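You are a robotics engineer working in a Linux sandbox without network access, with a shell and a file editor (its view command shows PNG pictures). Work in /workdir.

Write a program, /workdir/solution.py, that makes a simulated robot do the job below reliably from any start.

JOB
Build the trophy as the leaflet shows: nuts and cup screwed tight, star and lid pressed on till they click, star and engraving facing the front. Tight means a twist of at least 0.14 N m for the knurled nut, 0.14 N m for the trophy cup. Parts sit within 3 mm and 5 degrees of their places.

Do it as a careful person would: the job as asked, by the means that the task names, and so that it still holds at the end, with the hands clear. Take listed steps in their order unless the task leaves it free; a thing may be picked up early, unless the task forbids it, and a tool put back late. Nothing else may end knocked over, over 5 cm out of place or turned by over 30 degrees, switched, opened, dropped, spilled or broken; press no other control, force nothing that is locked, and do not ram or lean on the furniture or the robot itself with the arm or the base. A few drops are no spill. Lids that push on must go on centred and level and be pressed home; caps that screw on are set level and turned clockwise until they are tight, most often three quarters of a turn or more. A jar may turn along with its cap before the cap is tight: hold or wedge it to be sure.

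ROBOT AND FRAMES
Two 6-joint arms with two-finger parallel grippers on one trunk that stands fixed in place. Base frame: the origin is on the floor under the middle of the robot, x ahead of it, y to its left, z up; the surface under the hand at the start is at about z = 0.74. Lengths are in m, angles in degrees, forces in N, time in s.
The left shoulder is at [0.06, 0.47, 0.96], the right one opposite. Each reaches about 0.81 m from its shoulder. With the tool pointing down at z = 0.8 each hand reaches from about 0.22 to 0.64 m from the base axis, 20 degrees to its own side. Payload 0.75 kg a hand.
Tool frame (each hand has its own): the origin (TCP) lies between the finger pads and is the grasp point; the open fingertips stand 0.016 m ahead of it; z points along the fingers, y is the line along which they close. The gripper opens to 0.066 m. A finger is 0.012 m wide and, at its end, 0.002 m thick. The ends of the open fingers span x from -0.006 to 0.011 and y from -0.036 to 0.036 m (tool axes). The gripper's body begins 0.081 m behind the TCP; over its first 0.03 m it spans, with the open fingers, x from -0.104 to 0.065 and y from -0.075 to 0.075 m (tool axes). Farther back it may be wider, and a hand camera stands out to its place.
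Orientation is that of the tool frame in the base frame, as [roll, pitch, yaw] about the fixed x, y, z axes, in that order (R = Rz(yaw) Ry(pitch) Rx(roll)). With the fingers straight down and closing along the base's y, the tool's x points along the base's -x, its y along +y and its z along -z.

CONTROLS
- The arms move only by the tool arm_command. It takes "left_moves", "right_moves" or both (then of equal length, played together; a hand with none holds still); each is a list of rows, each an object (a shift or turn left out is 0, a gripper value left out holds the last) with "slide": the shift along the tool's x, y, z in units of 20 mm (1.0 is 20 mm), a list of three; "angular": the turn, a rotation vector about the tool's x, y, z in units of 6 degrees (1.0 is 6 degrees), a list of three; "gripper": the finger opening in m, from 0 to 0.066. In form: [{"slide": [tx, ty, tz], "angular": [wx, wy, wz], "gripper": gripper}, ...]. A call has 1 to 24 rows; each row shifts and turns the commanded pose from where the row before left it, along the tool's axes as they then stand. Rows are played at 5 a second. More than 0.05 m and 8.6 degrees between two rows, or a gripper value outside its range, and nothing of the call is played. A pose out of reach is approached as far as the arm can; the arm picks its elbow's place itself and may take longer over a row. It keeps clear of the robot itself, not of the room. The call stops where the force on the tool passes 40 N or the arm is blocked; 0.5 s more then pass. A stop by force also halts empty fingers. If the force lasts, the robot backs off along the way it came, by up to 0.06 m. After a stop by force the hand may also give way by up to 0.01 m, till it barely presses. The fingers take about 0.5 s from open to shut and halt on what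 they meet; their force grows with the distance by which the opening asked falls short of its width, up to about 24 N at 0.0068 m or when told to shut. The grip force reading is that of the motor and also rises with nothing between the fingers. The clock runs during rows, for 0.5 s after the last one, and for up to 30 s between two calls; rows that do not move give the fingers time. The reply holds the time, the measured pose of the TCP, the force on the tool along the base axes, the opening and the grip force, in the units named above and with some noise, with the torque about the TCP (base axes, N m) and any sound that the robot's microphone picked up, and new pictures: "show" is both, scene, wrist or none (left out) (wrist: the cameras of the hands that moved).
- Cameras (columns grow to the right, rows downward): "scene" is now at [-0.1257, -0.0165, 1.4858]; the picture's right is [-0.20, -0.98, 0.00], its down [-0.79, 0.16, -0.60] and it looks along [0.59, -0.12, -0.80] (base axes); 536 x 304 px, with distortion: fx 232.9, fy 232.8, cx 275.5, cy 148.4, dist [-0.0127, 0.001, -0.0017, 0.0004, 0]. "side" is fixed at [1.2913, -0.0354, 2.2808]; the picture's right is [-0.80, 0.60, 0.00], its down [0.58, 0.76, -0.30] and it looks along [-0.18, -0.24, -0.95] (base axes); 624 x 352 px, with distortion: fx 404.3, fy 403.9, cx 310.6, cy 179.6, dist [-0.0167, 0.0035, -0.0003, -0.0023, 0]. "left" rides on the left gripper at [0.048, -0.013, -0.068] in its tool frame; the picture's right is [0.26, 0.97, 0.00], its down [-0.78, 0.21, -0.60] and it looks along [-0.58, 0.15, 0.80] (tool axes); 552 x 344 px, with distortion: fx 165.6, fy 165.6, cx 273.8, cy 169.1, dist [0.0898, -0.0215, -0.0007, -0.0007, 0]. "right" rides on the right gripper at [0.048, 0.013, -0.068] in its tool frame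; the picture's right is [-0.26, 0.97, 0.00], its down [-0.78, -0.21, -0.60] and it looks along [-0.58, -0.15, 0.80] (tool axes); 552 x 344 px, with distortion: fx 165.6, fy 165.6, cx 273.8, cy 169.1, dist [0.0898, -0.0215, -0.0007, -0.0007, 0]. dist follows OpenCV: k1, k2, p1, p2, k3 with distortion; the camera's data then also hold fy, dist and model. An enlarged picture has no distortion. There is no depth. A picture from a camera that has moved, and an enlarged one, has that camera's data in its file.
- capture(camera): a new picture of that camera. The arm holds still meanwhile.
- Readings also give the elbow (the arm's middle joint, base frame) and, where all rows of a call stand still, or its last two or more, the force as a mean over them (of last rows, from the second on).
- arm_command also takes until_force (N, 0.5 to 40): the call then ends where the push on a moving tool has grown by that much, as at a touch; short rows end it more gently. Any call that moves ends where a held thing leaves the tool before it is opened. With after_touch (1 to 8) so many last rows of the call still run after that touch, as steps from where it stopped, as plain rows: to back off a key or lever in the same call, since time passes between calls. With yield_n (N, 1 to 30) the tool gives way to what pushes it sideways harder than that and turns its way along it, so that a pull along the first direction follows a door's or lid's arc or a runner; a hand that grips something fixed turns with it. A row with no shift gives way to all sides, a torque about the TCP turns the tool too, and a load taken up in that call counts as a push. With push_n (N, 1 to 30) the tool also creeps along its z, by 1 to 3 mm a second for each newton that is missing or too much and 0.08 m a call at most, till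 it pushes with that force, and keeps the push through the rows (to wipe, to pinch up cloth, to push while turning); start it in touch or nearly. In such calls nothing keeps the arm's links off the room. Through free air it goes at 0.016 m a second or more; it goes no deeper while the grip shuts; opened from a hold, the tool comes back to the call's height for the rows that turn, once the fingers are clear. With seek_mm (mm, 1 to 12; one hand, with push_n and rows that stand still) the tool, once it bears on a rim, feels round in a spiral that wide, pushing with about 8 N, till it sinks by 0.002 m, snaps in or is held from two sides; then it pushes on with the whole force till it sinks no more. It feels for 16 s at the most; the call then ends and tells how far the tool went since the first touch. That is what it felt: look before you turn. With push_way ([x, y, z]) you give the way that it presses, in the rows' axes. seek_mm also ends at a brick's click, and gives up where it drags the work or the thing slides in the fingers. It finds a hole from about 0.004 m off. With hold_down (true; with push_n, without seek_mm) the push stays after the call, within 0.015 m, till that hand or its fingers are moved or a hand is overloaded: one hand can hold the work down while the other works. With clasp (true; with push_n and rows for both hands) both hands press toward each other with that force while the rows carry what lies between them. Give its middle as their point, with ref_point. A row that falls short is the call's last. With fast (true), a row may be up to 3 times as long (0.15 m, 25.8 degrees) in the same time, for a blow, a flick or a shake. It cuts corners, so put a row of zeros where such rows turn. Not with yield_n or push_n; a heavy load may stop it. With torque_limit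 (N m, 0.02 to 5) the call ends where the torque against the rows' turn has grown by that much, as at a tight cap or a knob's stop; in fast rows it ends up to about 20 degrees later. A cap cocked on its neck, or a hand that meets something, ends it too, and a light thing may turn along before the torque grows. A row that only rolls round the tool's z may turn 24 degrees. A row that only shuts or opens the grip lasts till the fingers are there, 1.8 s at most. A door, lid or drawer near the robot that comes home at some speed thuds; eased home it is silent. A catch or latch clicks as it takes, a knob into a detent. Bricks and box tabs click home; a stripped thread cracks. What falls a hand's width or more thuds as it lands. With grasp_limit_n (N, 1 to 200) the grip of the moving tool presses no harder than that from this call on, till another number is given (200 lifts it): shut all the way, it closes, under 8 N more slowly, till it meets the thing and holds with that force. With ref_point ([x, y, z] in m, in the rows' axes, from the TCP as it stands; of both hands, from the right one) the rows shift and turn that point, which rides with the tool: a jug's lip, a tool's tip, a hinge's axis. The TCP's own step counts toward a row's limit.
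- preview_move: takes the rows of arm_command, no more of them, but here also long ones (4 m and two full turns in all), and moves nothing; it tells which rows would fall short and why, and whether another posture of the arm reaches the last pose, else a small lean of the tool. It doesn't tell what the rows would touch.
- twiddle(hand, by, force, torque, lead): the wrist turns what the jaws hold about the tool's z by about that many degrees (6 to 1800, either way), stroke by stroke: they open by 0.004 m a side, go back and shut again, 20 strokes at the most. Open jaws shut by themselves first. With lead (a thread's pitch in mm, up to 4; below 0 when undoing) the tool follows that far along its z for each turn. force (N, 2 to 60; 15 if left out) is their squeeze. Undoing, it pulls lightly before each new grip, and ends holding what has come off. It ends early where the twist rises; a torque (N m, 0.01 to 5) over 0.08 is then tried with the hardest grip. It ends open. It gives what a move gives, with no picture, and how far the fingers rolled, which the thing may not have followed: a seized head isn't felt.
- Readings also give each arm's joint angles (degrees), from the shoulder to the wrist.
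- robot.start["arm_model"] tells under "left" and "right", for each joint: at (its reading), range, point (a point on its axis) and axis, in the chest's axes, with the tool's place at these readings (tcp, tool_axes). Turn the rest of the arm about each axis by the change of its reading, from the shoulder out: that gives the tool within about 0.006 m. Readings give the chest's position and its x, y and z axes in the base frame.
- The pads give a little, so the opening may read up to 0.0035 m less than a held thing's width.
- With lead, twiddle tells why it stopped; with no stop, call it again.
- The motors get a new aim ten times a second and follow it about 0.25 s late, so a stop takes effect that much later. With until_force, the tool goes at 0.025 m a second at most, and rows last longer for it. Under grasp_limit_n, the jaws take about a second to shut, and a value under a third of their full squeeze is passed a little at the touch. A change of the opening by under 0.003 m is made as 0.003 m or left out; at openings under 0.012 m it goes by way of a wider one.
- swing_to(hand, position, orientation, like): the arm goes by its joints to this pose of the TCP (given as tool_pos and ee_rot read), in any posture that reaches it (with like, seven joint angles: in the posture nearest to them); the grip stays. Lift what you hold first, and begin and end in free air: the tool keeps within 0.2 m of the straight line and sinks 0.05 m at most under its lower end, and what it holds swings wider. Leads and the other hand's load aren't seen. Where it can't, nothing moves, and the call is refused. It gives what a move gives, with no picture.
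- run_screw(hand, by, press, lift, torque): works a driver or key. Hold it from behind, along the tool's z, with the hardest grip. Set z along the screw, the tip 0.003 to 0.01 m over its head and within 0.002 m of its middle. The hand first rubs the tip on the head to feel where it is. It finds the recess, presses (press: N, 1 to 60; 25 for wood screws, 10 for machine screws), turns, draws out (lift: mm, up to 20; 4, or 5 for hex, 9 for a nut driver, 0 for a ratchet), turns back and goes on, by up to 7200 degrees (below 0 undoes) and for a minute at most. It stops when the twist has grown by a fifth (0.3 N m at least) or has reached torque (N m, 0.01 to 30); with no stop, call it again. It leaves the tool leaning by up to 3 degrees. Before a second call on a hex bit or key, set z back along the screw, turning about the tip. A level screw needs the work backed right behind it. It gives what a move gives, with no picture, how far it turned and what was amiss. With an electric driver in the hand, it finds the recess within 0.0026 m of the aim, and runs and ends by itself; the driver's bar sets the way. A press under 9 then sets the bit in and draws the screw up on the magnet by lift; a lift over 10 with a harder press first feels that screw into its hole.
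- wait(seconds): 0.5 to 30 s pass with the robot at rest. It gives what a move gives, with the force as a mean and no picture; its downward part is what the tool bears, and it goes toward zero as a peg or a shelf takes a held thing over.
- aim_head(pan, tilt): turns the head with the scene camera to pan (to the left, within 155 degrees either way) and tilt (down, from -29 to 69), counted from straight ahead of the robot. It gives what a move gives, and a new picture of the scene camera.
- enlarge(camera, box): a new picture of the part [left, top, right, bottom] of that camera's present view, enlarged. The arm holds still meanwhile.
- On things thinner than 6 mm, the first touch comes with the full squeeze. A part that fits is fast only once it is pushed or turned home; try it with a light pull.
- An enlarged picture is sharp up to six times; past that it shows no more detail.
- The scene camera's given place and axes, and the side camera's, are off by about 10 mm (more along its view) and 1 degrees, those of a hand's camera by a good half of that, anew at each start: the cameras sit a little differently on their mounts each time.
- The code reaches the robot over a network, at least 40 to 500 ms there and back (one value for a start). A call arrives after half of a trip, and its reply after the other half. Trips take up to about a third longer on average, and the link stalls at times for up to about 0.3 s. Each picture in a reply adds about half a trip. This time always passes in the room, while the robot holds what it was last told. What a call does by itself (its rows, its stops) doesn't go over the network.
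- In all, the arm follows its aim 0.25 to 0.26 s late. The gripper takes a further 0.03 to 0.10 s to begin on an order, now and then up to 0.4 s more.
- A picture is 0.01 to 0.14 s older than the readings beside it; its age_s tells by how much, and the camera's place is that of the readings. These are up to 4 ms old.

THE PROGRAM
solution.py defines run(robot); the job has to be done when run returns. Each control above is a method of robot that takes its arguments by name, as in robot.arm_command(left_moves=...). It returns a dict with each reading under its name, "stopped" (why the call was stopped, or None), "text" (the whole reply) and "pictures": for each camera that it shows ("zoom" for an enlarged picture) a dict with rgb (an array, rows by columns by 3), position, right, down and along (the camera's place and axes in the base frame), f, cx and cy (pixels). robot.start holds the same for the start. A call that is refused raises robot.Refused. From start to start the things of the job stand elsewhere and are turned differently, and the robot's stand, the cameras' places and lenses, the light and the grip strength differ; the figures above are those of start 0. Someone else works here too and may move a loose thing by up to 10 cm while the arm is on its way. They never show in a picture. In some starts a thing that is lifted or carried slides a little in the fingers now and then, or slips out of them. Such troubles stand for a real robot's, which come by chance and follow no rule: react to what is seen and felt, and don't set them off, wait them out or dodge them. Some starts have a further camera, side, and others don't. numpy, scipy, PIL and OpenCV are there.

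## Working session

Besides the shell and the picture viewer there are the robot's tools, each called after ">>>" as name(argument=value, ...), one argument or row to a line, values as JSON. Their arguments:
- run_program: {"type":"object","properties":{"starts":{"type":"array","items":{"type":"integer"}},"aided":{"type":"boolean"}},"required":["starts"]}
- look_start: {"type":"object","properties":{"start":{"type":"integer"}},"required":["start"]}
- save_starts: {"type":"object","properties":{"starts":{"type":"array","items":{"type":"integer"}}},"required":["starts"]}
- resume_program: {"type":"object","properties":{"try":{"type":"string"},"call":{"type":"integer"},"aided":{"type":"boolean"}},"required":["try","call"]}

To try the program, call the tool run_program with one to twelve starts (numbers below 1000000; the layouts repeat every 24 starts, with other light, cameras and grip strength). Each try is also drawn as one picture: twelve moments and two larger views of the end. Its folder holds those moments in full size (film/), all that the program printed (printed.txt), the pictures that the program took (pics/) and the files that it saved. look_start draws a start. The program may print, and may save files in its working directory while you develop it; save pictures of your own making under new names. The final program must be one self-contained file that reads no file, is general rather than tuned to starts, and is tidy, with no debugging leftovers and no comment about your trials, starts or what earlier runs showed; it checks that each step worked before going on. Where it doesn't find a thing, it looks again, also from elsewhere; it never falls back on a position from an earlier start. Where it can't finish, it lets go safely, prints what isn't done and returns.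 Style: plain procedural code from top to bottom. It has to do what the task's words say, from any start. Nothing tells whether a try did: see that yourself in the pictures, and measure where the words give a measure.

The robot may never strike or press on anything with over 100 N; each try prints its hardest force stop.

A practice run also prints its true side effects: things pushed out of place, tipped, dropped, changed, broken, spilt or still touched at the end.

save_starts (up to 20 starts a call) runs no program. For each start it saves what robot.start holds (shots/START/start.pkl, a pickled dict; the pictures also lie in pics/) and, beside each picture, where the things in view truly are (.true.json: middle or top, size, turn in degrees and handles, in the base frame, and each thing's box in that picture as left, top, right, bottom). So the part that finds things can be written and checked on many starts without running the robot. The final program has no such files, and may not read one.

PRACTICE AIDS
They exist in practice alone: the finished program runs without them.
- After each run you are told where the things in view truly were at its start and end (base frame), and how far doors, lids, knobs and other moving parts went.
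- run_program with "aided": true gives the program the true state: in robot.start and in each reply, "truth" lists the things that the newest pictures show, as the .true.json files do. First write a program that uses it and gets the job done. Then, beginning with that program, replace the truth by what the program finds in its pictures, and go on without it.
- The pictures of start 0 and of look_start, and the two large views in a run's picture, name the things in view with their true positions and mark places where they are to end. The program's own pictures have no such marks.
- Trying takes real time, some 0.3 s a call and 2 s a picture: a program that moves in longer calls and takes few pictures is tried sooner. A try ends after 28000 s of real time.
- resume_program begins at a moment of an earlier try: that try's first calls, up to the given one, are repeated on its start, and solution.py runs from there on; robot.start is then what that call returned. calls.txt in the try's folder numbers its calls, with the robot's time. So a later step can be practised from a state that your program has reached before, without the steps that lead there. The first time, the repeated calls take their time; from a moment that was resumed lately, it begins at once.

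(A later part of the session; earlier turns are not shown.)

```bash
cd /workdir; cat src/f_arm.py src/g_motion.py src/i_look.py
```

```text
# ---------------------------------------------------------------- the arm's geometry
# Joints are counted so that both arms are alike: swing, shoulder, elbow, forearm roll, wrist, tool roll.

def arm_geometry(start, hand):
    model = start['arm_model'][hand]
    points, used = np.array(model['point']), [0, 1, 3, 4, 5, 6]
    signs = np.array([-1, 1, 1, -1, 1, -1]) if hand == 'left' else np.ones(6)
    upper = points[3] - points[1]
    return {'hand': hand, 'shoulder': points[1] + np.array(start['chest position']), 'signs': signs,
            'upper': np.linalg.norm(upper), 'fore': np.linalg.norm(points[5] - points[3]),
            'tool': np.linalg.norm(np.array(model['tcp']) - points[5]),
            'crook': np.arcsin(upper[:2] @ unit(points[5, :2] - points[1, :2]) / np.linalg.norm(upper))
            - model['at'][1] * DEG,
            'limits': np.sort(np.array(model['range'])[used] * signs[:, None] * DEG, axis=1)}


def forward(arm, q):
    """The tool's pose at these joint angles, and a point on each joint's axis with the axis."""
    swung = spin(2, q[0])
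    elbow = arm['shoulder'] + swung @ spin(1, q[1] + arm['crook']) @ UP * arm['upper']
    forearm = swung @ spin(1, q[1] + q[2]) @ spin(2, q[3])
    wrist = elbow + forearm[:, 2] * arm['fore']
    R = forearm @ spin(1, q[4]) @ spin(2, q[5])
    points = np.array([arm['shoulder'], arm['shoulder'], elbow, wrist, wrist, wrist])
    axes = np.array([UP, swung[:, 1], swung[:, 1], forearm[:, 2], forearm[:, 1], R[:, 2]])
    return pose(wrist + R[:, 2] * arm['tool'], R), points, axes


def solve_joints(arm, tools, flipped=False):
    """Joint angles for tool poses, elbow up, and by how much each wrist lies inside the arm's full stretch."""
    R = tools[..., :3, :3]
    wrist = tools[..., :3, 3] - R[..., :, 2] * arm['tool'] - arm['shoulder']
    swing, out = np.arctan2(wrist[..., 1], wrist[..., 0]), np.hypot(wrist[..., 0], wrist[..., 1])
    a, b, c = arm['upper'], arm['fore'], np.linalg.norm(wrist, axis=-1)
    bend = np.arccos(np.clip((c * c - a * a - b * b) / (2 * a * b), -1, 1))
    upper = np.arctan2(out, wrist[..., 2]) - np.arctan2(b * np.sin(bend), a + b * np.cos(bend))
    rest = np.swapaxes(spin(2, swing) @ spin(1, upper + bend), -1, -2) @ R
    way = -1 if flipped else 1
    joints = [swing, upper - arm['crook'], bend + arm['crook'], np.arctan2(way * rest[..., 1, 2], way * rest[..., 0, 2]),
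              way * np.arccos(rest[..., 2, 2].clip(-1, 1)), np.arctan2(way * rest[..., 2, 1], -way * rest[..., 2, 0])]
    return np.stack(joints, -1), a + b - c


def read_tool(reading, hand):
    angles = np.array(reading[hand + '_ee_rot'], float)
    return pose(reading[hand + '_tool_pos'], Rotation.from_euler('xyz', angles, degrees=True).as_matrix())


def new_arm(start, hand):
    """An arm with its readings, its aim, its friction, and the errors of its readings as far as they are known."""
    arm, tool, camera = arm_geometry(start, hand), read_tool(start, hand), make_view(start['pictures'][hand])
    q = solve_joints(arm, tool)[0]
    arm.update(q=q, aim=q, width=start[hand + '_grip_width'], held=None, parked=False, trim=np.zeros((2, 6)),
               lens={key: camera[key] for key in ('f', 'centre', 'size')},
               given_mount=inverse(tool) @ camera['T'], mount=inverse(tool) @ camera['T'],
               offsets=np.zeros(6), tip=np.eye(4), stand=pose([-0.68, 0, TABLE_Z - TABLE_HEIGHT]),
               doubt=np.diag(np.r_[np.array([0.6, 0.8, 1, 2, 2, 2.5, 0.3, 0.3, 1.0, 0.6, 0.6, 0.6]) * DEG,
                                   np.array([10, 10, 3, 1.5, 1.5, 1.5]) * MM] ** 2))
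    return arm


def tool_at(arm, q):
    """Where the tool truly is when the joints read q."""
    return arm['stand'] @ forward(arm, q + arm['offsets'])[0] @ arm['tip']


def tool_now(arm):
    return tool_at(arm, arm['q'])


def joints_for(arm, tools):
    return solve_joints(arm, inverse(arm['stand']) @ tools @ inverse(arm['tip']))[0] - arm['offsets']


def joint_slopes(arm, q, point):
    """How the point, which rides with the tool, shifts and turns with each joint."""
    _, points, axes = forward(arm, q + arm['offsets'])
    axes = axes @ arm['stand'][:3, :3].T
    return np.vstack([np.cross(axes, point - apply(arm['stand'], points)).T, axes.T])


def error_slopes(arm):
    """How the tool moves with the errors: joint offsets, turns of the stand and of the tip, shifts of both."""
    tool, none = tool_now(arm), np.zeros((3, 3))
    lever = np.cross(np.eye(3), tool[:3, 3] - apply(arm['stand'], arm['shoulder'])).T
    return np.hstack([joint_slopes(arm, arm['q'], tool[:3, 3]),
                      np.block([[lever, none, np.eye(3), tool[:3, :3]], [np.eye(3), tool[:3, :3], none, none]])])


def learn_errors(arm, tool, covariance):
    """Takes in a measured pose of the tool, whose covariance includes what was known before (a Kalman step)."""
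    slopes = error_slopes(arm)
    expected = slopes @ arm['doubt'] @ slopes.T
    gain = arm['doubt'] @ slopes.T @ np.linalg.inv(expected)
    news = np.linalg.inv(covariance) - np.linalg.inv(expected)
    news = np.linalg.solve(np.eye(6) + news @ spread(0.3 * MM, 0.08 * DEG), news)
    arm['doubt'] = arm['doubt'] + gain @ (np.linalg.inv(np.linalg.inv(expected) + news) - expected) @ gain.T
    for _ in range(3):
        step = gain @ difference(tool, tool_now(arm))
        arm['offsets'] = arm['offsets'] + step[:6]
        arm['stand'] = nudged(arm['stand'], np.r_[step[12:15], step[6:9]], apply(arm['stand'], arm['shoulder']))
        arm['tip'] = arm['tip'] @ pose(step[15:], turn(step[9:12]))


# ---------------------------------------------------------------- moving
# Each joint trails its aim: it sags under the arm's weight, and friction holds it back whichever way it goes.
# The aims run ahead by that much, and moves that touch nothing trim the estimate.

GIVE = np.array([0.30, 0.18, 0.12, 0.70, 0.45, 2.0]) * DEG
FRICTION = np.array([0.12, 0.42, 0.35, 0.12, 0.22, 0.10]) * DEG
LEAST_STEP = np.array([0.03, 0.05, 0.06, 0.10, 0.08, 0.15]) * DEG


def lags(arm, q):
    """The aim less the angle for each joint, as it moves backward (first row) and forward (second row)."""
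    tool, points, axes = forward(arm, q)
    middles = np.array([points[1:3].mean(0), points[2:4].mean(0), points[3] + 0.075 * tool[:3, 2]])
    weights = np.array([7.8, 7.4, 8.3]) * (np.arange(6)[:, None] <= [1, 2, 5])
    load = np.einsum('jm,jmk,jk->j', weights, np.cross(UP, middles - points[:, None]), axes)
    band = FRICTION + np.eye(6)[1] * 0.09 * DEG * abs(load[1])
    return np.array([-band, band]) - GIVE * load + arm['trim']


def joint_steps(arm, corners, pace, swing=7 * DEG):
    """Joint angles along a line through the corners, so close that the tool moves by the pace at the most."""
    path = []
    for a, b in zip(corners, corners[1:]):
        tools = [forward(arm, a + (b - a) * share)[0] for share in np.linspace(0, 1, 9)]
        moves = np.array([difference(after, before) for before, after in zip(tools, tools[1:])])
        count = 8 * max(np.linalg.norm(moves[:, :3], axis=1).max() / pace,
                        np.linalg.norm(moves[:, 3:], axis=1).max() / swing, np.abs(b - a).max() / (120 * DEG))
        path += [a + (b - a) * share for share in np.linspace(0, 1, int(count) + 2)[1:]]
    return path


def take_reading(job, arm, reply):
    hand = arm['hand']
    arm['q'], arm['width'] = solve_joints(arm, read_tool(reply, hand))[0], reply[hand + '_grip_width']
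    arm['wrench'] = np.r_[reply[hand + '_ft_force'], reply[hand + '_ft_torque']]
    job['clicks'] += 'click' in reply['text']


def reset_aim(job, arm):
    """Gives the motors a known aim, at which the arm stays where it is."""
    arm['aim'] = arm['q'] + lags(arm, arm['q']).mean(0)
    tool, like = forward(arm, arm['aim'])[0], np.insert(arm['aim'] * arm['signs'], 2, 0) / DEG
    angles = Rotation.from_matrix(tool[:3, :3]).as_euler('xyz', degrees=True)
    try:
        take_reading(job, arm, job['robot'].swing_to(hand=arm['hand'], position=tool[:3, 3].tolist(),
                                                     orientation=angles.tolist(), like=like.tolist()))
    except job['robot'].Refused:
        arm['aim'] = arm['q']


def play(job, arm, aims, opening=None, **options):
    """Sends the joints' aims as rows, the first with the opening; tells whether they were played to their end."""
    aims = [arm['aim']] + joint_steps(arm, [arm['aim']] + aims, 0.047, 8.3 * DEG)
    tools = [forward(arm, aim)[0] for aim in aims]
    steps = [inverse(before) @ after for before, after in zip(tools, tools[1:])]
    rows = [{'slide': (step[:3, 3] / 0.02).tolist(), 'angular': (rotvec(step[:3, :3]) / (6 * DEG)).tolist()}
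            for step in steps]
    if opening is not None:
        rows[0]['gripper'] = float(opening)
    arm['aim'], arm['parked'] = aims[-1], False
    for first in range(0, len(rows), 24):
        reply = job['robot'].arm_command(**{arm['hand'] + '_moves': rows[first:first + 24]}, **options)
        take_reading(job, arm, reply)
        if reply['stopped'] or 'out of reach' in reply['text']:
            reset_aim(job, arm)
            return False
    return True


def set_grip(job, arm, opening, **options):
    reply = job['robot'].arm_command(**{arm['hand'] + '_moves': [{'gripper': float(opening)}]}, **options)
    take_reading(job, arm, reply)
    if reply['stopped']:
        reset_aim(job, arm)
    return arm['width']


def follow(job, arm, path, opening=None, free=True, push=np.zeros(6), **options):
    """Takes the joints through the path while they push with the given torques; free says that nothing touches."""
    wanted, ways, aim, aims = arm['q'], np.zeros(6), arm['aim'], []
    for q in path:
        moving = np.abs(q - wanted) > LEAST_STEP
        wanted, ways = np.where(moving, q, wanted), np.where(moving, np.sign(q - wanted), ways)
        back, ahead = lags(arm, wanted)
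        inset = np.minimum((ahead - back) / 2, 0.4 * DEG)
        leads = np.where(ways == 0, np.sign(push), ways)
        aim = np.select([leads < 0, leads > 0], [wanted + back, wanted + ahead],
                        np.clip(aim, wanted + back + inset, wanted + ahead - inset))
        aims.append(aim + GIVE * push)
    played = play(job, arm, aims, opening, **options)
    if played and free:
        shares = np.array([np.select([ways == way, ways == -way], [0.6, 0.3]) for way in (-1, 1)])
        arm['trim'] = (arm['trim'] + shares * (wanted - arm['q'])).clip(-0.7 * DEG, 0.7 * DEG)
    return played


def eased(start, path):
    """The path with its last step slowed down and a moment of rest after it."""
    last = ([start] + path)[-2]
    return path[:-1] + [last + (path[-1] - last) * share for share in (0.65, 0.9, 1, 1)]


def glide(job, arm, tool, pace=8 * MM, free=True, opening=None):
    """Moves the tool along a straight line."""
    start = tool_now(arm)
    count = int(np.linalg.norm(difference(tool, start) * np.r_[1, 1, 1, 0.15, 0.15, 0.15]) / pace) + 1
    path = [joints_for(arm, between(start, tool, share)) for share in np.linspace(0, 1, count + 1)[1:]]
    return follow(job, arm, eased(arm['q'], path), opening, free)


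def miss_at(arm, tool, spot):
    """What is still missing to the tool's pose, as a shift of the spot (given in the tool's frame) and a turn."""
    return difference(tool @ pose(spot), tool_now(arm) @ pose(spot))


def steer(job, arm, tool, spot, tolerances, free=True, push=np.zeros(6)):
    """One short step toward the pose. Shoulder and elbow, which stick, are left at rest if the others can do it."""
    slopes = joint_slopes(arm, arm['q'], apply(tool_now(arm), spot))
    scaled, miss, options = slopes / tolerances[:, None], miss_at(arm, tool, spot) / tolerances, []
    for shoulder, elbow in product((0, 1), (0, 1)):
        used = scaled * [1, shoulder, elbow, 1, 1, 1]
        step = np.linalg.solve(used.T @ used + np.eye(6) / (6 * DEG) ** 2, used.T @ miss)
        options.append((np.sum((used @ step - miss) ** 2) + 0.6 * shoulder + elbow, step))
    q = arm['q'] + min(options, key=lambda option: option[0])[1]
    return follow(job, arm, [q, q], None, free, slopes.T @ push)


def tolerance(level, height, angle):
    return np.array([level * MM, level * MM, height * MM, angle * DEG, angle * DEG, angle * DEG])


def settle(job, arm, tool, spot, tolerances, tries=6, free=True):
    """Steers the tool to the pose by its readings; tells whether the spot and the turn came within the tolerances."""
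    for _ in range(tries):
        if np.all(np.abs(miss_at(arm, tool, spot)) < tolerances):
            return True
        if np.abs(miss_at(arm, tool, spot)[:3]).max() > 0.03 or not steer(job, arm, tool, spot, tolerances, free):
            return False
    return np.all(np.abs(miss_at(arm, tool, spot)) < tolerances)


# ---------------------------------------------------------------- looking

def bodies_of(job, without=None):
    """All that stands on the table, as (solid, pose) pairs."""
    parts = [part for part in job['parts'] if part is not without and part['state'] in ('loose', 'placed')]
    return job['fixtures'] + [(SOLIDS[part['name']], part['T']) for part in parts]


def corners_of(part, margin=0.0):
    corners = apply(part['T'], SOLIDS[part['name']]['corners'])
    return np.vstack([corners + margin * way for way in np.vstack([np.eye(3)[:2], -np.eye(3)[:2]])])


def enlarged(job, camera, lens, points, widest):
    """An enlarged picture of the camera that shows the points, as far as they lie in the widest share of its view."""
    pixels = project(lens, points).clip(0, lens['size'])
    share = np.clip(1.1 * (np.ptp(pixels, axis=0) / lens['size']).max(), 0.2, widest)
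    half = share * lens['size'] / 2
    middle = ((pixels.min(0) + pixels.max(0)) / 2).clip(half, lens['size'] - half)
    box = [int(value) for value in np.r_[middle - half, middle + half]]
    return job['robot'].enlarge(camera=camera, box=box)['pictures']['zoom']


def snapshot(job, arm, points, widest=0.9):
    """A view from the hand, placed by the arm's readings."""
    view = make_view(enlarged(job, arm['hand'], dict(arm['lens'], T=tool_now(arm) @ arm['mount']), points, widest))
    arm['q'] = solve_joints(arm, view['T'] @ inverse(arm['given_mount']))[0]
    return dict(view, T=tool_now(arm) @ arm['mount'], screens=fingers_at(tool_now(arm), arm['width']))


def held_body(arm):
    return [(SOLIDS[arm['held']['name']], tool_now(arm) @ arm['held']['in hand'])] if arm['held'] else []


def look(job, arm, framings, steady=None):
    """Takes a view for each framing and finds where the hand truly is; gives the views, placed accordingly."""
    views = [snapshot(job, arm, points) for points in framings]
    tool, slopes, bodies = tool_now(arm), error_slopes(arm), bodies_of(job)
    steady = [body for body in bodies if body[0] is SOLIDS['base']] if steady is None else steady
    screened = [dict(view, screens=view['screens'] + held_body(arm)) for view in views]
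    for drift in (1, 6):
        doubt = arm['doubt'] + drift ** 2 * np.diag(np.repeat([0, 0, 0, 0.12 * DEG, 0, 0.4 * MM], 3) ** 2)
        expected = slopes @ doubt @ slopes.T
        tries = int(np.clip(np.trace(expected[:3, :3]) / MM ** 2 * 20, 100, 3500))
        fit = register(screened, bodies, steady, expected, tool[:3, 3], tries)
        if fit['share'] > 0.42 and fit['count'] > 12 and fit['surprise'] < 40:
            arm['doubt'] = doubt
            learn_errors(arm, fit['correction'] @ tool, fit['covariance'])
            return [dict(corrected(view, fit['correction']), sure=True) for view in views]
    return [dict(view, sure=False) for view in views]


def measure_mount(job, arm):
    """Finds where the hand camera truly sits from its views of the fingertips at two openings."""
    views = []
    for opening in (OPEN, 0.028):
        set_grip(job, arm, opening)
        tips = np.array(list(product((-0.03, 0.03), (-opening / 2 - 0.025, opening / 2 + 0.025), (-0.005, 0.025))))
        view = snapshot(job, arm, apply(tool_now(arm), tips), 0.6)
        views.append(dict(view, T=arm['mount'], opening=arm['width']))

    def rows_of(view, T):
        rows = finger_rows(view['opening'], apply(inverse(T), view['T'][:3, 3]))
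        return rows[inside(view, project(view, apply(T, rows[:, :3])))]

    fit = search_pose(views, rows_of, np.eye(4), spread([6 * MM, 4 * MM, 7 * MM], 0.45 * DEG), arm['mount'][:3, 3], 4000, 8)
    if fit['share'] > 0.7:
        arm['mount'] = inverse(fit['T']) @ arm['mount']
    return fit['share'] > 0.7


def locate(job, views, part, reach=3 * MM):
    """Measures a part near the place where it is thought to rest; tells whether it is there."""
    solid, T = SOLIDS[part['name']], part['T']
    sway = (0.8 if abs(T[2, 2]) > 0.997 else 4) * DEG
    fit = fit_solid(views, solid, T, spread([reach, reach, 0.4 * reach], [sway, sway, 4 * DEG]), bodies_of(job, part), 600)
    if fit['share'] < 0.5 or fit['count'] < 40:
        return False
    part['T'] = fit['T']
    return True


def measure_held(job, arm, views, reach):
    """Measures how the part sits between the fingers, which keep it centred and square to their closing line."""
    part, tool = arm['held'], tool_now(arm)
    solid, T = SOLIDS[part['name']], tool @ part['in hand']
    axes = np.kron(np.eye(2), tool[:3, :3])
    lever = np.eye(6)
    lever[:3, 3:] = np.cross(np.eye(3), apply(T, solid['middle']) - apply(tool, PAD)).T
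    for scale in (1, 3):
        slip = spread(np.array([reach, 0.4 * reach, reach]) * scale, np.array([0.6, 1.6, 0.6]) * reach / MM * DEG * scale)
        fit = fit_solid(views, solid, T, lever @ axes @ slip @ axes.T @ lever.T, bodies_of(job), 700 * scale)
        if fit['share'] > 0.55 and fit['count'] > 30:
            part['in hand'] = inverse(tool) @ fit['T']
            return True
    return False


def survey_view(job):
    """The work area as the head camera sees it, in one enlarged view placed by the mat's grid; None without a mat."""
    for tilt in (48, 40, 56):
        whole = make_view(job['robot'].aim_head(pan=0, tilt=tilt)['pictures']['scene'])
        mat = find_mat(whole)
        if mat is not None:
            whole = corrected(whole, inverse(mat))
            tiles = [enlarged(job, 'scene', whole, np.array([[x, y - 0.25, 0], [x, y + 0.25, 0]]), whole['f'] / 1000)
                     for x in (-0.285, -0.055) for y in (-0.33, 0, 0.33)]
            view = corrected(make_view(stitched(tiles)), inverse(mat))
            fit = register([view], bodies_of(job), [], spread([6 * MM, 6 * MM, 12 * MM], DEG), np.array([-0.15, 0, 0]), 3000)
            if fit['share'] > 0.4:
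                seen = corrected(view, fit['correction'])
                return dict(seen, stand=shifted(inverse(mat), (seen['T'] - view['T'])[:3, 3] * [1, 1, 0]))
    return None
```

```bash
cd /workdir; cat src/h_plan.py
```

```text
# ---------------------------------------------------------------- planning
# The pads take a part at one of its holds: (point on the part, width there, how awkward it is), in millimetres.

PAD = np.array([3.5, 0, 11]) * MM
HOLDS = {'foot': [((0, 0, 7.3), 46, 0)], 'riser': [((0, 0, 7.3), 36, 0)], 'collar': [((0, 0, 7.3), 38, 0)],
         'nut': [((0, 0, 9), 24.2, 0)], 'short column': [((0, 0, 18), 25.6, 0)],
         'tall column': [((0, 0, 35), 33.2, 0), ((0, 0, 55), 33.2, 0.2)], 'cup': [((0, 0, 54), 54, 0)],
         'lid': [((0, 0, 28.5), 15.8, 0)], 'star': [((0, 0, 8), 25, 0)],
         'deck': [((0, 0, 38), 5, 0), ((0, 0, 58), 5, 0.3)],
         'plate': [((0, y, 23), 4, abs(y) / 60) for y in (-30, -15, 0, 15, 30)]}
HEADINGS = {'star': range(0, 180, 12), 'deck': range(0, 180, 7), 'plate': (90, 270)}
BACK = 0.045
LIFT = 0.030
RELAY_COST = 3.0
JOINT_RANGE = np.array([[-170, 170], [-95, 67], [26, 160], [-150, 150], [14, 122], [-172, 172]]) * DEG


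def distance_field(solid, step):
    low, high = solid['corners'].min(0) - 0.03, solid['corners'].max(0) + 0.03
    grid = np.stack(np.meshgrid(*[np.arange(a, b, step) for a, b in zip(low, high)], indexing='ij'), -1)
    gaps = [np.min([(layer @ p['planes'][:, :3].T + p['planes'][:, 3]).max(-1) for p in solid['pieces']], axis=0)
            for layer in grid]
    return {'low': low - step / 2, 'step': step, 'gaps': np.array(gaps, np.float32)}


def clearances(solid, poses, points):
    """For each pose of the solid its distance from the nearest of the points, up to 30 mm."""
    if 'field' not in solid:
        solid['field'] = distance_field(solid, (solid['radius'] + 0.03) / 60)
    field, gaps = solid['field'], np.full(len(poses), 0.03)
    for first in range(0, len(poses), 100):
        some = poses[first:first + 100]
        middles = some[:, :3, :3] @ solid['middle'] + some[:, :3, 3]
        which, near = np.nonzero(cdist(middles, points) < solid['radius'] + 0.03)
        local = np.einsum('ni,nij->nj', points[near] - some[which, :3, 3], some[which, :3, :3])
        cells = ((local - field['low']) / field['step']).astype(int).clip(0, np.array(field['gaps'].shape) - 1)
        np.minimum.at(gaps, first + which, field['gaps'][tuple(cells.T)].astype(float))
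    return gaps


def heights(solid, poses):
    """For each pose of the solid the height of its lowest corner over the mat or the table."""
    corners = poses[:, :3, :3] @ solid['corners'].T + poses[:, :3, 3:]
    on_mat = np.all(np.abs(corners[:, :2]) < MAT_HALF[:, None] + MM, axis=1)
    return (corners[:, 2] - np.where(on_mat, 0, TABLE_Z)).min(1)


def moved(poses, shifts):
    poses = poses.copy()
    poses[..., :3, 3] += shifts
    return poses


def forearms(arm, q):
    q, poses = q + arm['offsets'], np.tile(np.eye(4), (len(q), 1, 1))
    poses[:, :3, :3] = spin(2, q[:, 0]) @ spin(1, q[:, 1] + q[:, 2])
    upper = (spin(2, q[:, 0]) @ spin(1, q[:, 1] + arm['crook']))[:, :, 2]
    return arm['stand'] @ moved(poses, arm['shoulder'] + upper * arm['upper'] + poses[:, :3, 2] * arm['fore'])


def trunk_gaps(arm, tools):
    """For each pose the room between the hand and the robot's own deck and shoulder mounts."""
    tools = inverse(arm['stand']) @ tools
    x, y, z = np.moveaxis(tools[:, :3, :3] @ HAND_BODY[arm['hand']]['skin'].T + tools[:, :3, 3:], 1, 0)
    return np.minimum(np.maximum(x - 0.185, z - 0.860), np.maximum(np.hypot(x - 0.06, np.abs(y) - 0.47) - 0.12, z - 0.93)).min(1)


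def hand_gaps(arm, tools, q, openings, points):
    """The room that hand and forearm have to spare in each pose; the fingertips may come close to the ground."""
    body = HAND_BODY[arm['hand']]
    fingers = {side: moved(tools, side * tools[:, :3, 1] * openings[:, None] / 2) for side in FINGERS}
    gaps = np.minimum(heights(body, tools) - 4 * MM, 3 * trunk_gaps(arm, tools))
    gaps[np.minimum(*[heights(FINGERS[side], fingers[side]) for side in FINGERS]) < 0.2 * MM] = -MM
    for solid, poses, margin in [(FINGERS[side], fingers[side], 1.5 * MM) for side in FINGERS] + [
            (body, tools, 4 * MM), (FOREARM, forearms(arm, q), 8 * MM)]:
        if len(points):
            gaps[gaps > 0] = np.minimum(gaps[gaps > 0], clearances(solid, poses[gaps > 0], points) - margin)
    return gaps


def joint_room(q):
    return np.minimum(q - JOINT_RANGE[:, 0], JOINT_RANGE[:, 1] - q).min(-1)


def pose_costs(arm, tools, openings, points):
    """How awkward each pose is, from 0 to 4, by its nearness to the joints' limits and to things; else infinite."""
    q, costs = joints_for(arm, tools), np.full(len(tools), np.inf)
    room = joint_room(q)
    live = room > 0
    gaps = hand_gaps(arm, tools[live], q[live], openings[live], points)
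    costs[live] = np.where(gaps > 0, 2 * np.exp(-room[live] / (9 * DEG)) + 2 * np.exp(-np.abs(gaps) / (5 * MM)), np.inf)
    return costs


def symmetries(name):
    angles = range(0, 360, 10 if name in ROUND else 360 if name == 'plate' else 180)
    alike = [pose(R=spin(2, angle * DEG)) for angle in angles]
    if name in REVERSIBLE:
        alike += [pose(2 * SOLIDS[name]['middle'], spin(0, np.pi)) @ T for T in alike]
    return np.array(alike)


def grips_of(name):
    """The kinds of grip on a part, as poses of the tool in the part's frame, with their widths and costs."""
    kinds = []
    for (point, width, cost), heading, lean, over in product(HOLDS[name], HEADINGS.get(name, [0]),
                                                             np.arange(0, 136, 5), (0, 1)):
        R = spin(2, heading * DEG) @ spin(1, -lean * DEG) @ np.diag([-1, 1, -1]) @ spin(2, over * np.pi)
        kinds.append((pose(np.array(point) * MM - R @ PAD, R), width * MM, cost + lean / 100 + 0.7 * over))
    tools, widths, costs = (np.array(column) for column in zip(*kinds))
    clear = np.ones(len(tools), bool)
    for side, finger in FINGERS.items():
        fingers = moved(tools, side * tools[:, :3, 1] * widths[:, None] / 2)
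        clear &= clearances(finger, fingers, SOLIDS[name]['skin']) > -1.2 * MM
    return {'tools': tools[clear], 'widths': widths[clear], 'costs': costs[clear]}


def wider(width):
    return np.minimum(width + 12 * MM, OPEN)


def backed(tools, distance=BACK):
    """The poses drawn back from a grip, half upward and half along the fingers."""
    return moved(tools, distance * unit(UP - tools[..., :3, 2]))


def grip_costs(arm, name, grips, T, rise, points):
    """Costs, by kind of grip and symmetry, of coming to the part at pose T and of raising or lowering it there."""
    alike = symmetries(name)
    tools = (T @ alike[None] @ grips['tools'][:, None]).reshape(-1, 4, 4)
    widths, costs = np.repeat(grips['widths'], len(alike)), np.zeros(len(tools))
    with_part = np.vstack([points, apply(T, SOLIDS[name]['skin'])]) if len(points) else points
    lifts = np.linspace(rise, 0, int(rise / 0.035) + 2)[:-1] if len(points) else [rise]
    backs = (0, BACK, BACK / 3, 2 * BACK / 3) if len(points) else (0, BACK)
    for back, lift in [(back, 0) for back in backs] + [(0, lift) for lift in lifts]:
        live = np.isfinite(costs)
        at = moved(backed(tools[live], back), lift * UP)
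        costs[live] = np.maximum(costs[live], pose_costs(arm, at, widths[live], points) if lift
                                 else pose_costs(arm, at, wider(widths[live]), with_part))
    return costs.reshape(-1, len(alike))


def goal_pose(goal):
    """Where the part is to end: upright, on its support as that was last seen."""
    T = goal['support']['T'] @ goal['offset']
    return pose(T[:3, 3], least_turn(T[:3, 2], UP * np.sign(T[2, 2])) @ T[:3, :3])


def goal_costs(arm, grips, goal, points):
    costs = grip_costs(arm, goal['name'], grips, goal_pose(goal), goal['entry'] + 12 * MM, points)
    if goal['finish'] == 'screw':
        costs[:, :36] = np.max([np.roll(costs[:, :36], step, axis=1) for step in range(6)], axis=0)
        costs[:, 36:] = np.inf
    return costs


def obstacles(job, without=None):
    """Points on all that stands on the table, and along the mat's rim."""
    rim = MAT_ROWS[MAT_ROWS[:, 6] == 0, :3] - 2.5 * MM * UP
    return np.vstack([rim] + [apply(T, solid['skin']) for solid, T in bodies_of(job, without)])


def relay_poses(part, points):
    """Poses on the free spots of the mat in which the part can be set down for another grip."""
    name, solid = part['name'], SOLIDS[part['name']]
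    rests = [np.eye(3)] if name in ROUND else [spin(2, yaw * DEG) for yaw in range(0, 180, 30)]
    if abs(part['T'][2, 2]) < 0.7:
        rests += [spin(2, yaw * DEG) @ spin(1, tilt * DEG) for tilt, _ in USUAL_RESTS.get(name, []) if tilt
                  for yaw in range(0, 180 if name in REVERSIBLE else 360, 30)]
    standing, poses = points[points[:, 2] > 0, :2], []
    for x, y, R in product(np.arange(-0.24, -0.05, 0.05), np.arange(-0.36, 0.37, 0.045), rests):
        T = pose([x, y, 0] - R @ solid['middle'], R)
        T = shifted(T, -UP * apply(T, solid['corners'])[:, 2].min())
        outline = apply(T, solid['corners'][::3])[:, :2]
        near = standing[np.abs(standing - [x, y]).max(1) < solid['radius'] + 0.02]
        if name != 'plate' and outline[:, 0].min() > 2 * MM - MAT_HALF[0] and cdist(outline, near).min(initial=1) > 0.02:
            poses.append(T)
    return poses


def best_relay(arms, name, grips, takes, ends, poses, points, limit):
    """The set-down with which the easiest way to the goal, by one or two set-downs, begins: (cost, pose, costs)."""
    def costs_at(T, among):
        return np.array([grip_costs(arm, name, grips, T, LIFT, among) for arm in arms])

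    table, checked = np.array([costs_at(T, points[:0]).min(2) for T in poses]), {}
    while poses:
        last = (table + ends).min((1, 2))
        onward = (table + last[:, None, None]).min(0) + grips['costs'] + RELAY_COST
        totals = (table + takes).min((1, 2)) + RELAY_COST + np.minimum(last, (table + onward).min((1, 2)))
        best = totals.argmin()
        if totals[best] >= limit or len(checked) > 25:
            break
        if best in checked:
            return totals[best], poses[best], checked[best]
        checked[best] = costs_at(poses[best], points)
        table[best] = checked[best].min(2)
    return np.inf, None, None


def plan_move(job, parts, goals):
    """The first move on the easiest way to bring one of the parts to one of the goals; None if there is no way."""
    arms, name, options = job['arms'], parts[0]['name'], []
    grips, alike = grips_of(name), symmetries(name)
    tables = []
    for part in parts:
        points = obstacles(job, part)
        takes = np.array([grip_costs(arm, name, grips, part['T'], LIFT, points) for arm in arms])
        ends = [np.array([goal_costs(arm, grips, goal, points) for arm in arms]) for goal in goals]
        tables.append((part, points, takes, ends))
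        options += [((takes.min(2) + end.min(2) + grips['costs']).min(), part, takes, goal, goal_pose(goal), end)
                    for goal, end in zip(goals, ends)]
    for part, points, takes, ends in tables:
        limit = min(option[0] for option in options)
        if limit > RELAY_COST + 2.5:
            cost, T, end = best_relay(arms, name, grips, takes.min(2) + grips['costs'],
                                      np.min(ends, axis=(0, 3)) + grips['costs'], relay_poses(part, points), points, limit)
            options.append((cost, part, takes, None, T, end))
    cost, part, takes, goal, T, end = min(options, key=lambda option: option[0])
    if not np.isfinite(cost):
        return None
    hand, kind = np.unravel_index((takes.min(2) + end.min(2) + grips['costs']).argmin(), takes.shape[:2])
    part['T'] = part['T'] @ alike[takes[hand, kind].argmin()]
    return {'arm': arms[hand], 'part': part, 'grip': grips['tools'][kind], 'width': grips['widths'][kind],
            'opening': wider(grips['widths'][kind]),
            'goal': goal, 'rest': T, 'turn': alike[end[hand, kind].argmin()], 'cost': cost}


def path_gaps(arm, path, opening, points):
    tools = np.array([tool_at(arm, q) for q in path])
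    gaps = hand_gaps(arm, tools, np.array(path), np.full(len(path), opening), points)
    lowest = np.minimum(*[heights(solid, tools @ T) for solid, T in fingers_at(np.eye(4), opening)])
    if arm['held']:
        solid, poses = SOLIDS[arm['held']['name']], tools @ arm['held']['in hand']
        gaps = np.minimum(gaps, np.minimum(heights(solid, poses), clearances(solid, poses, points)))
    return np.minimum(gaps, lowest), tools[:, :3, 3]


def route(job, arm, end, opening):
    """Corners of a way of the joints to the end that keeps clear of things, raised and drawn in as needed."""
    start, points, ways = arm['q'], obstacles(job), []
    for first, second, tuck in product((0, 5, 11, 20, 32), (0, 5, 11, 20, 32), (0, 20, 45)):
        vias = [q + np.array([0, -up - tuck, 1.5 * tuck, 0, 0, 0]) * DEG for q, up in ((start, first), (end, second))]
        corners = [start] + [q for q, up in zip(vias, (first, second)) if up + tuck] + [end]
        if all(q[1] > JOINT_RANGE[1, 0] and q[2] < JOINT_RANGE[2, 1] for q in vias):
            ways.append((np.linalg.norm(np.diff(corners, axis=0) * [1, 1, 0.6, 0.3, 0.3, 0.2], axis=1).sum(), corners))
    best = (-6 * MM, None)
    for _, corners in sorted(ways, key=lambda way: way[0]):
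        gaps, places = path_gaps(arm, [start] + joint_steps(arm, corners, 0.012, 4 * DEG), opening, points)
        gone = np.r_[0, np.cumsum(np.linalg.norm(np.diff(places, axis=0), axis=1))]
        wanted = np.minimum(np.minimum(gaps[0] + 0.15 * gone, gaps[-1] + 0.15 * (gone[-1] - gone)) - 2.5 * MM, 0.020)
        shortfall = (gaps - wanted).min()
        if shortfall >= 0:
            return corners
        if shortfall > best[0] and gaps.min() >= min(gaps[0], gaps[-1], 3 * MM) - MM:
            best = (shortfall, corners)
    return best[1]
```

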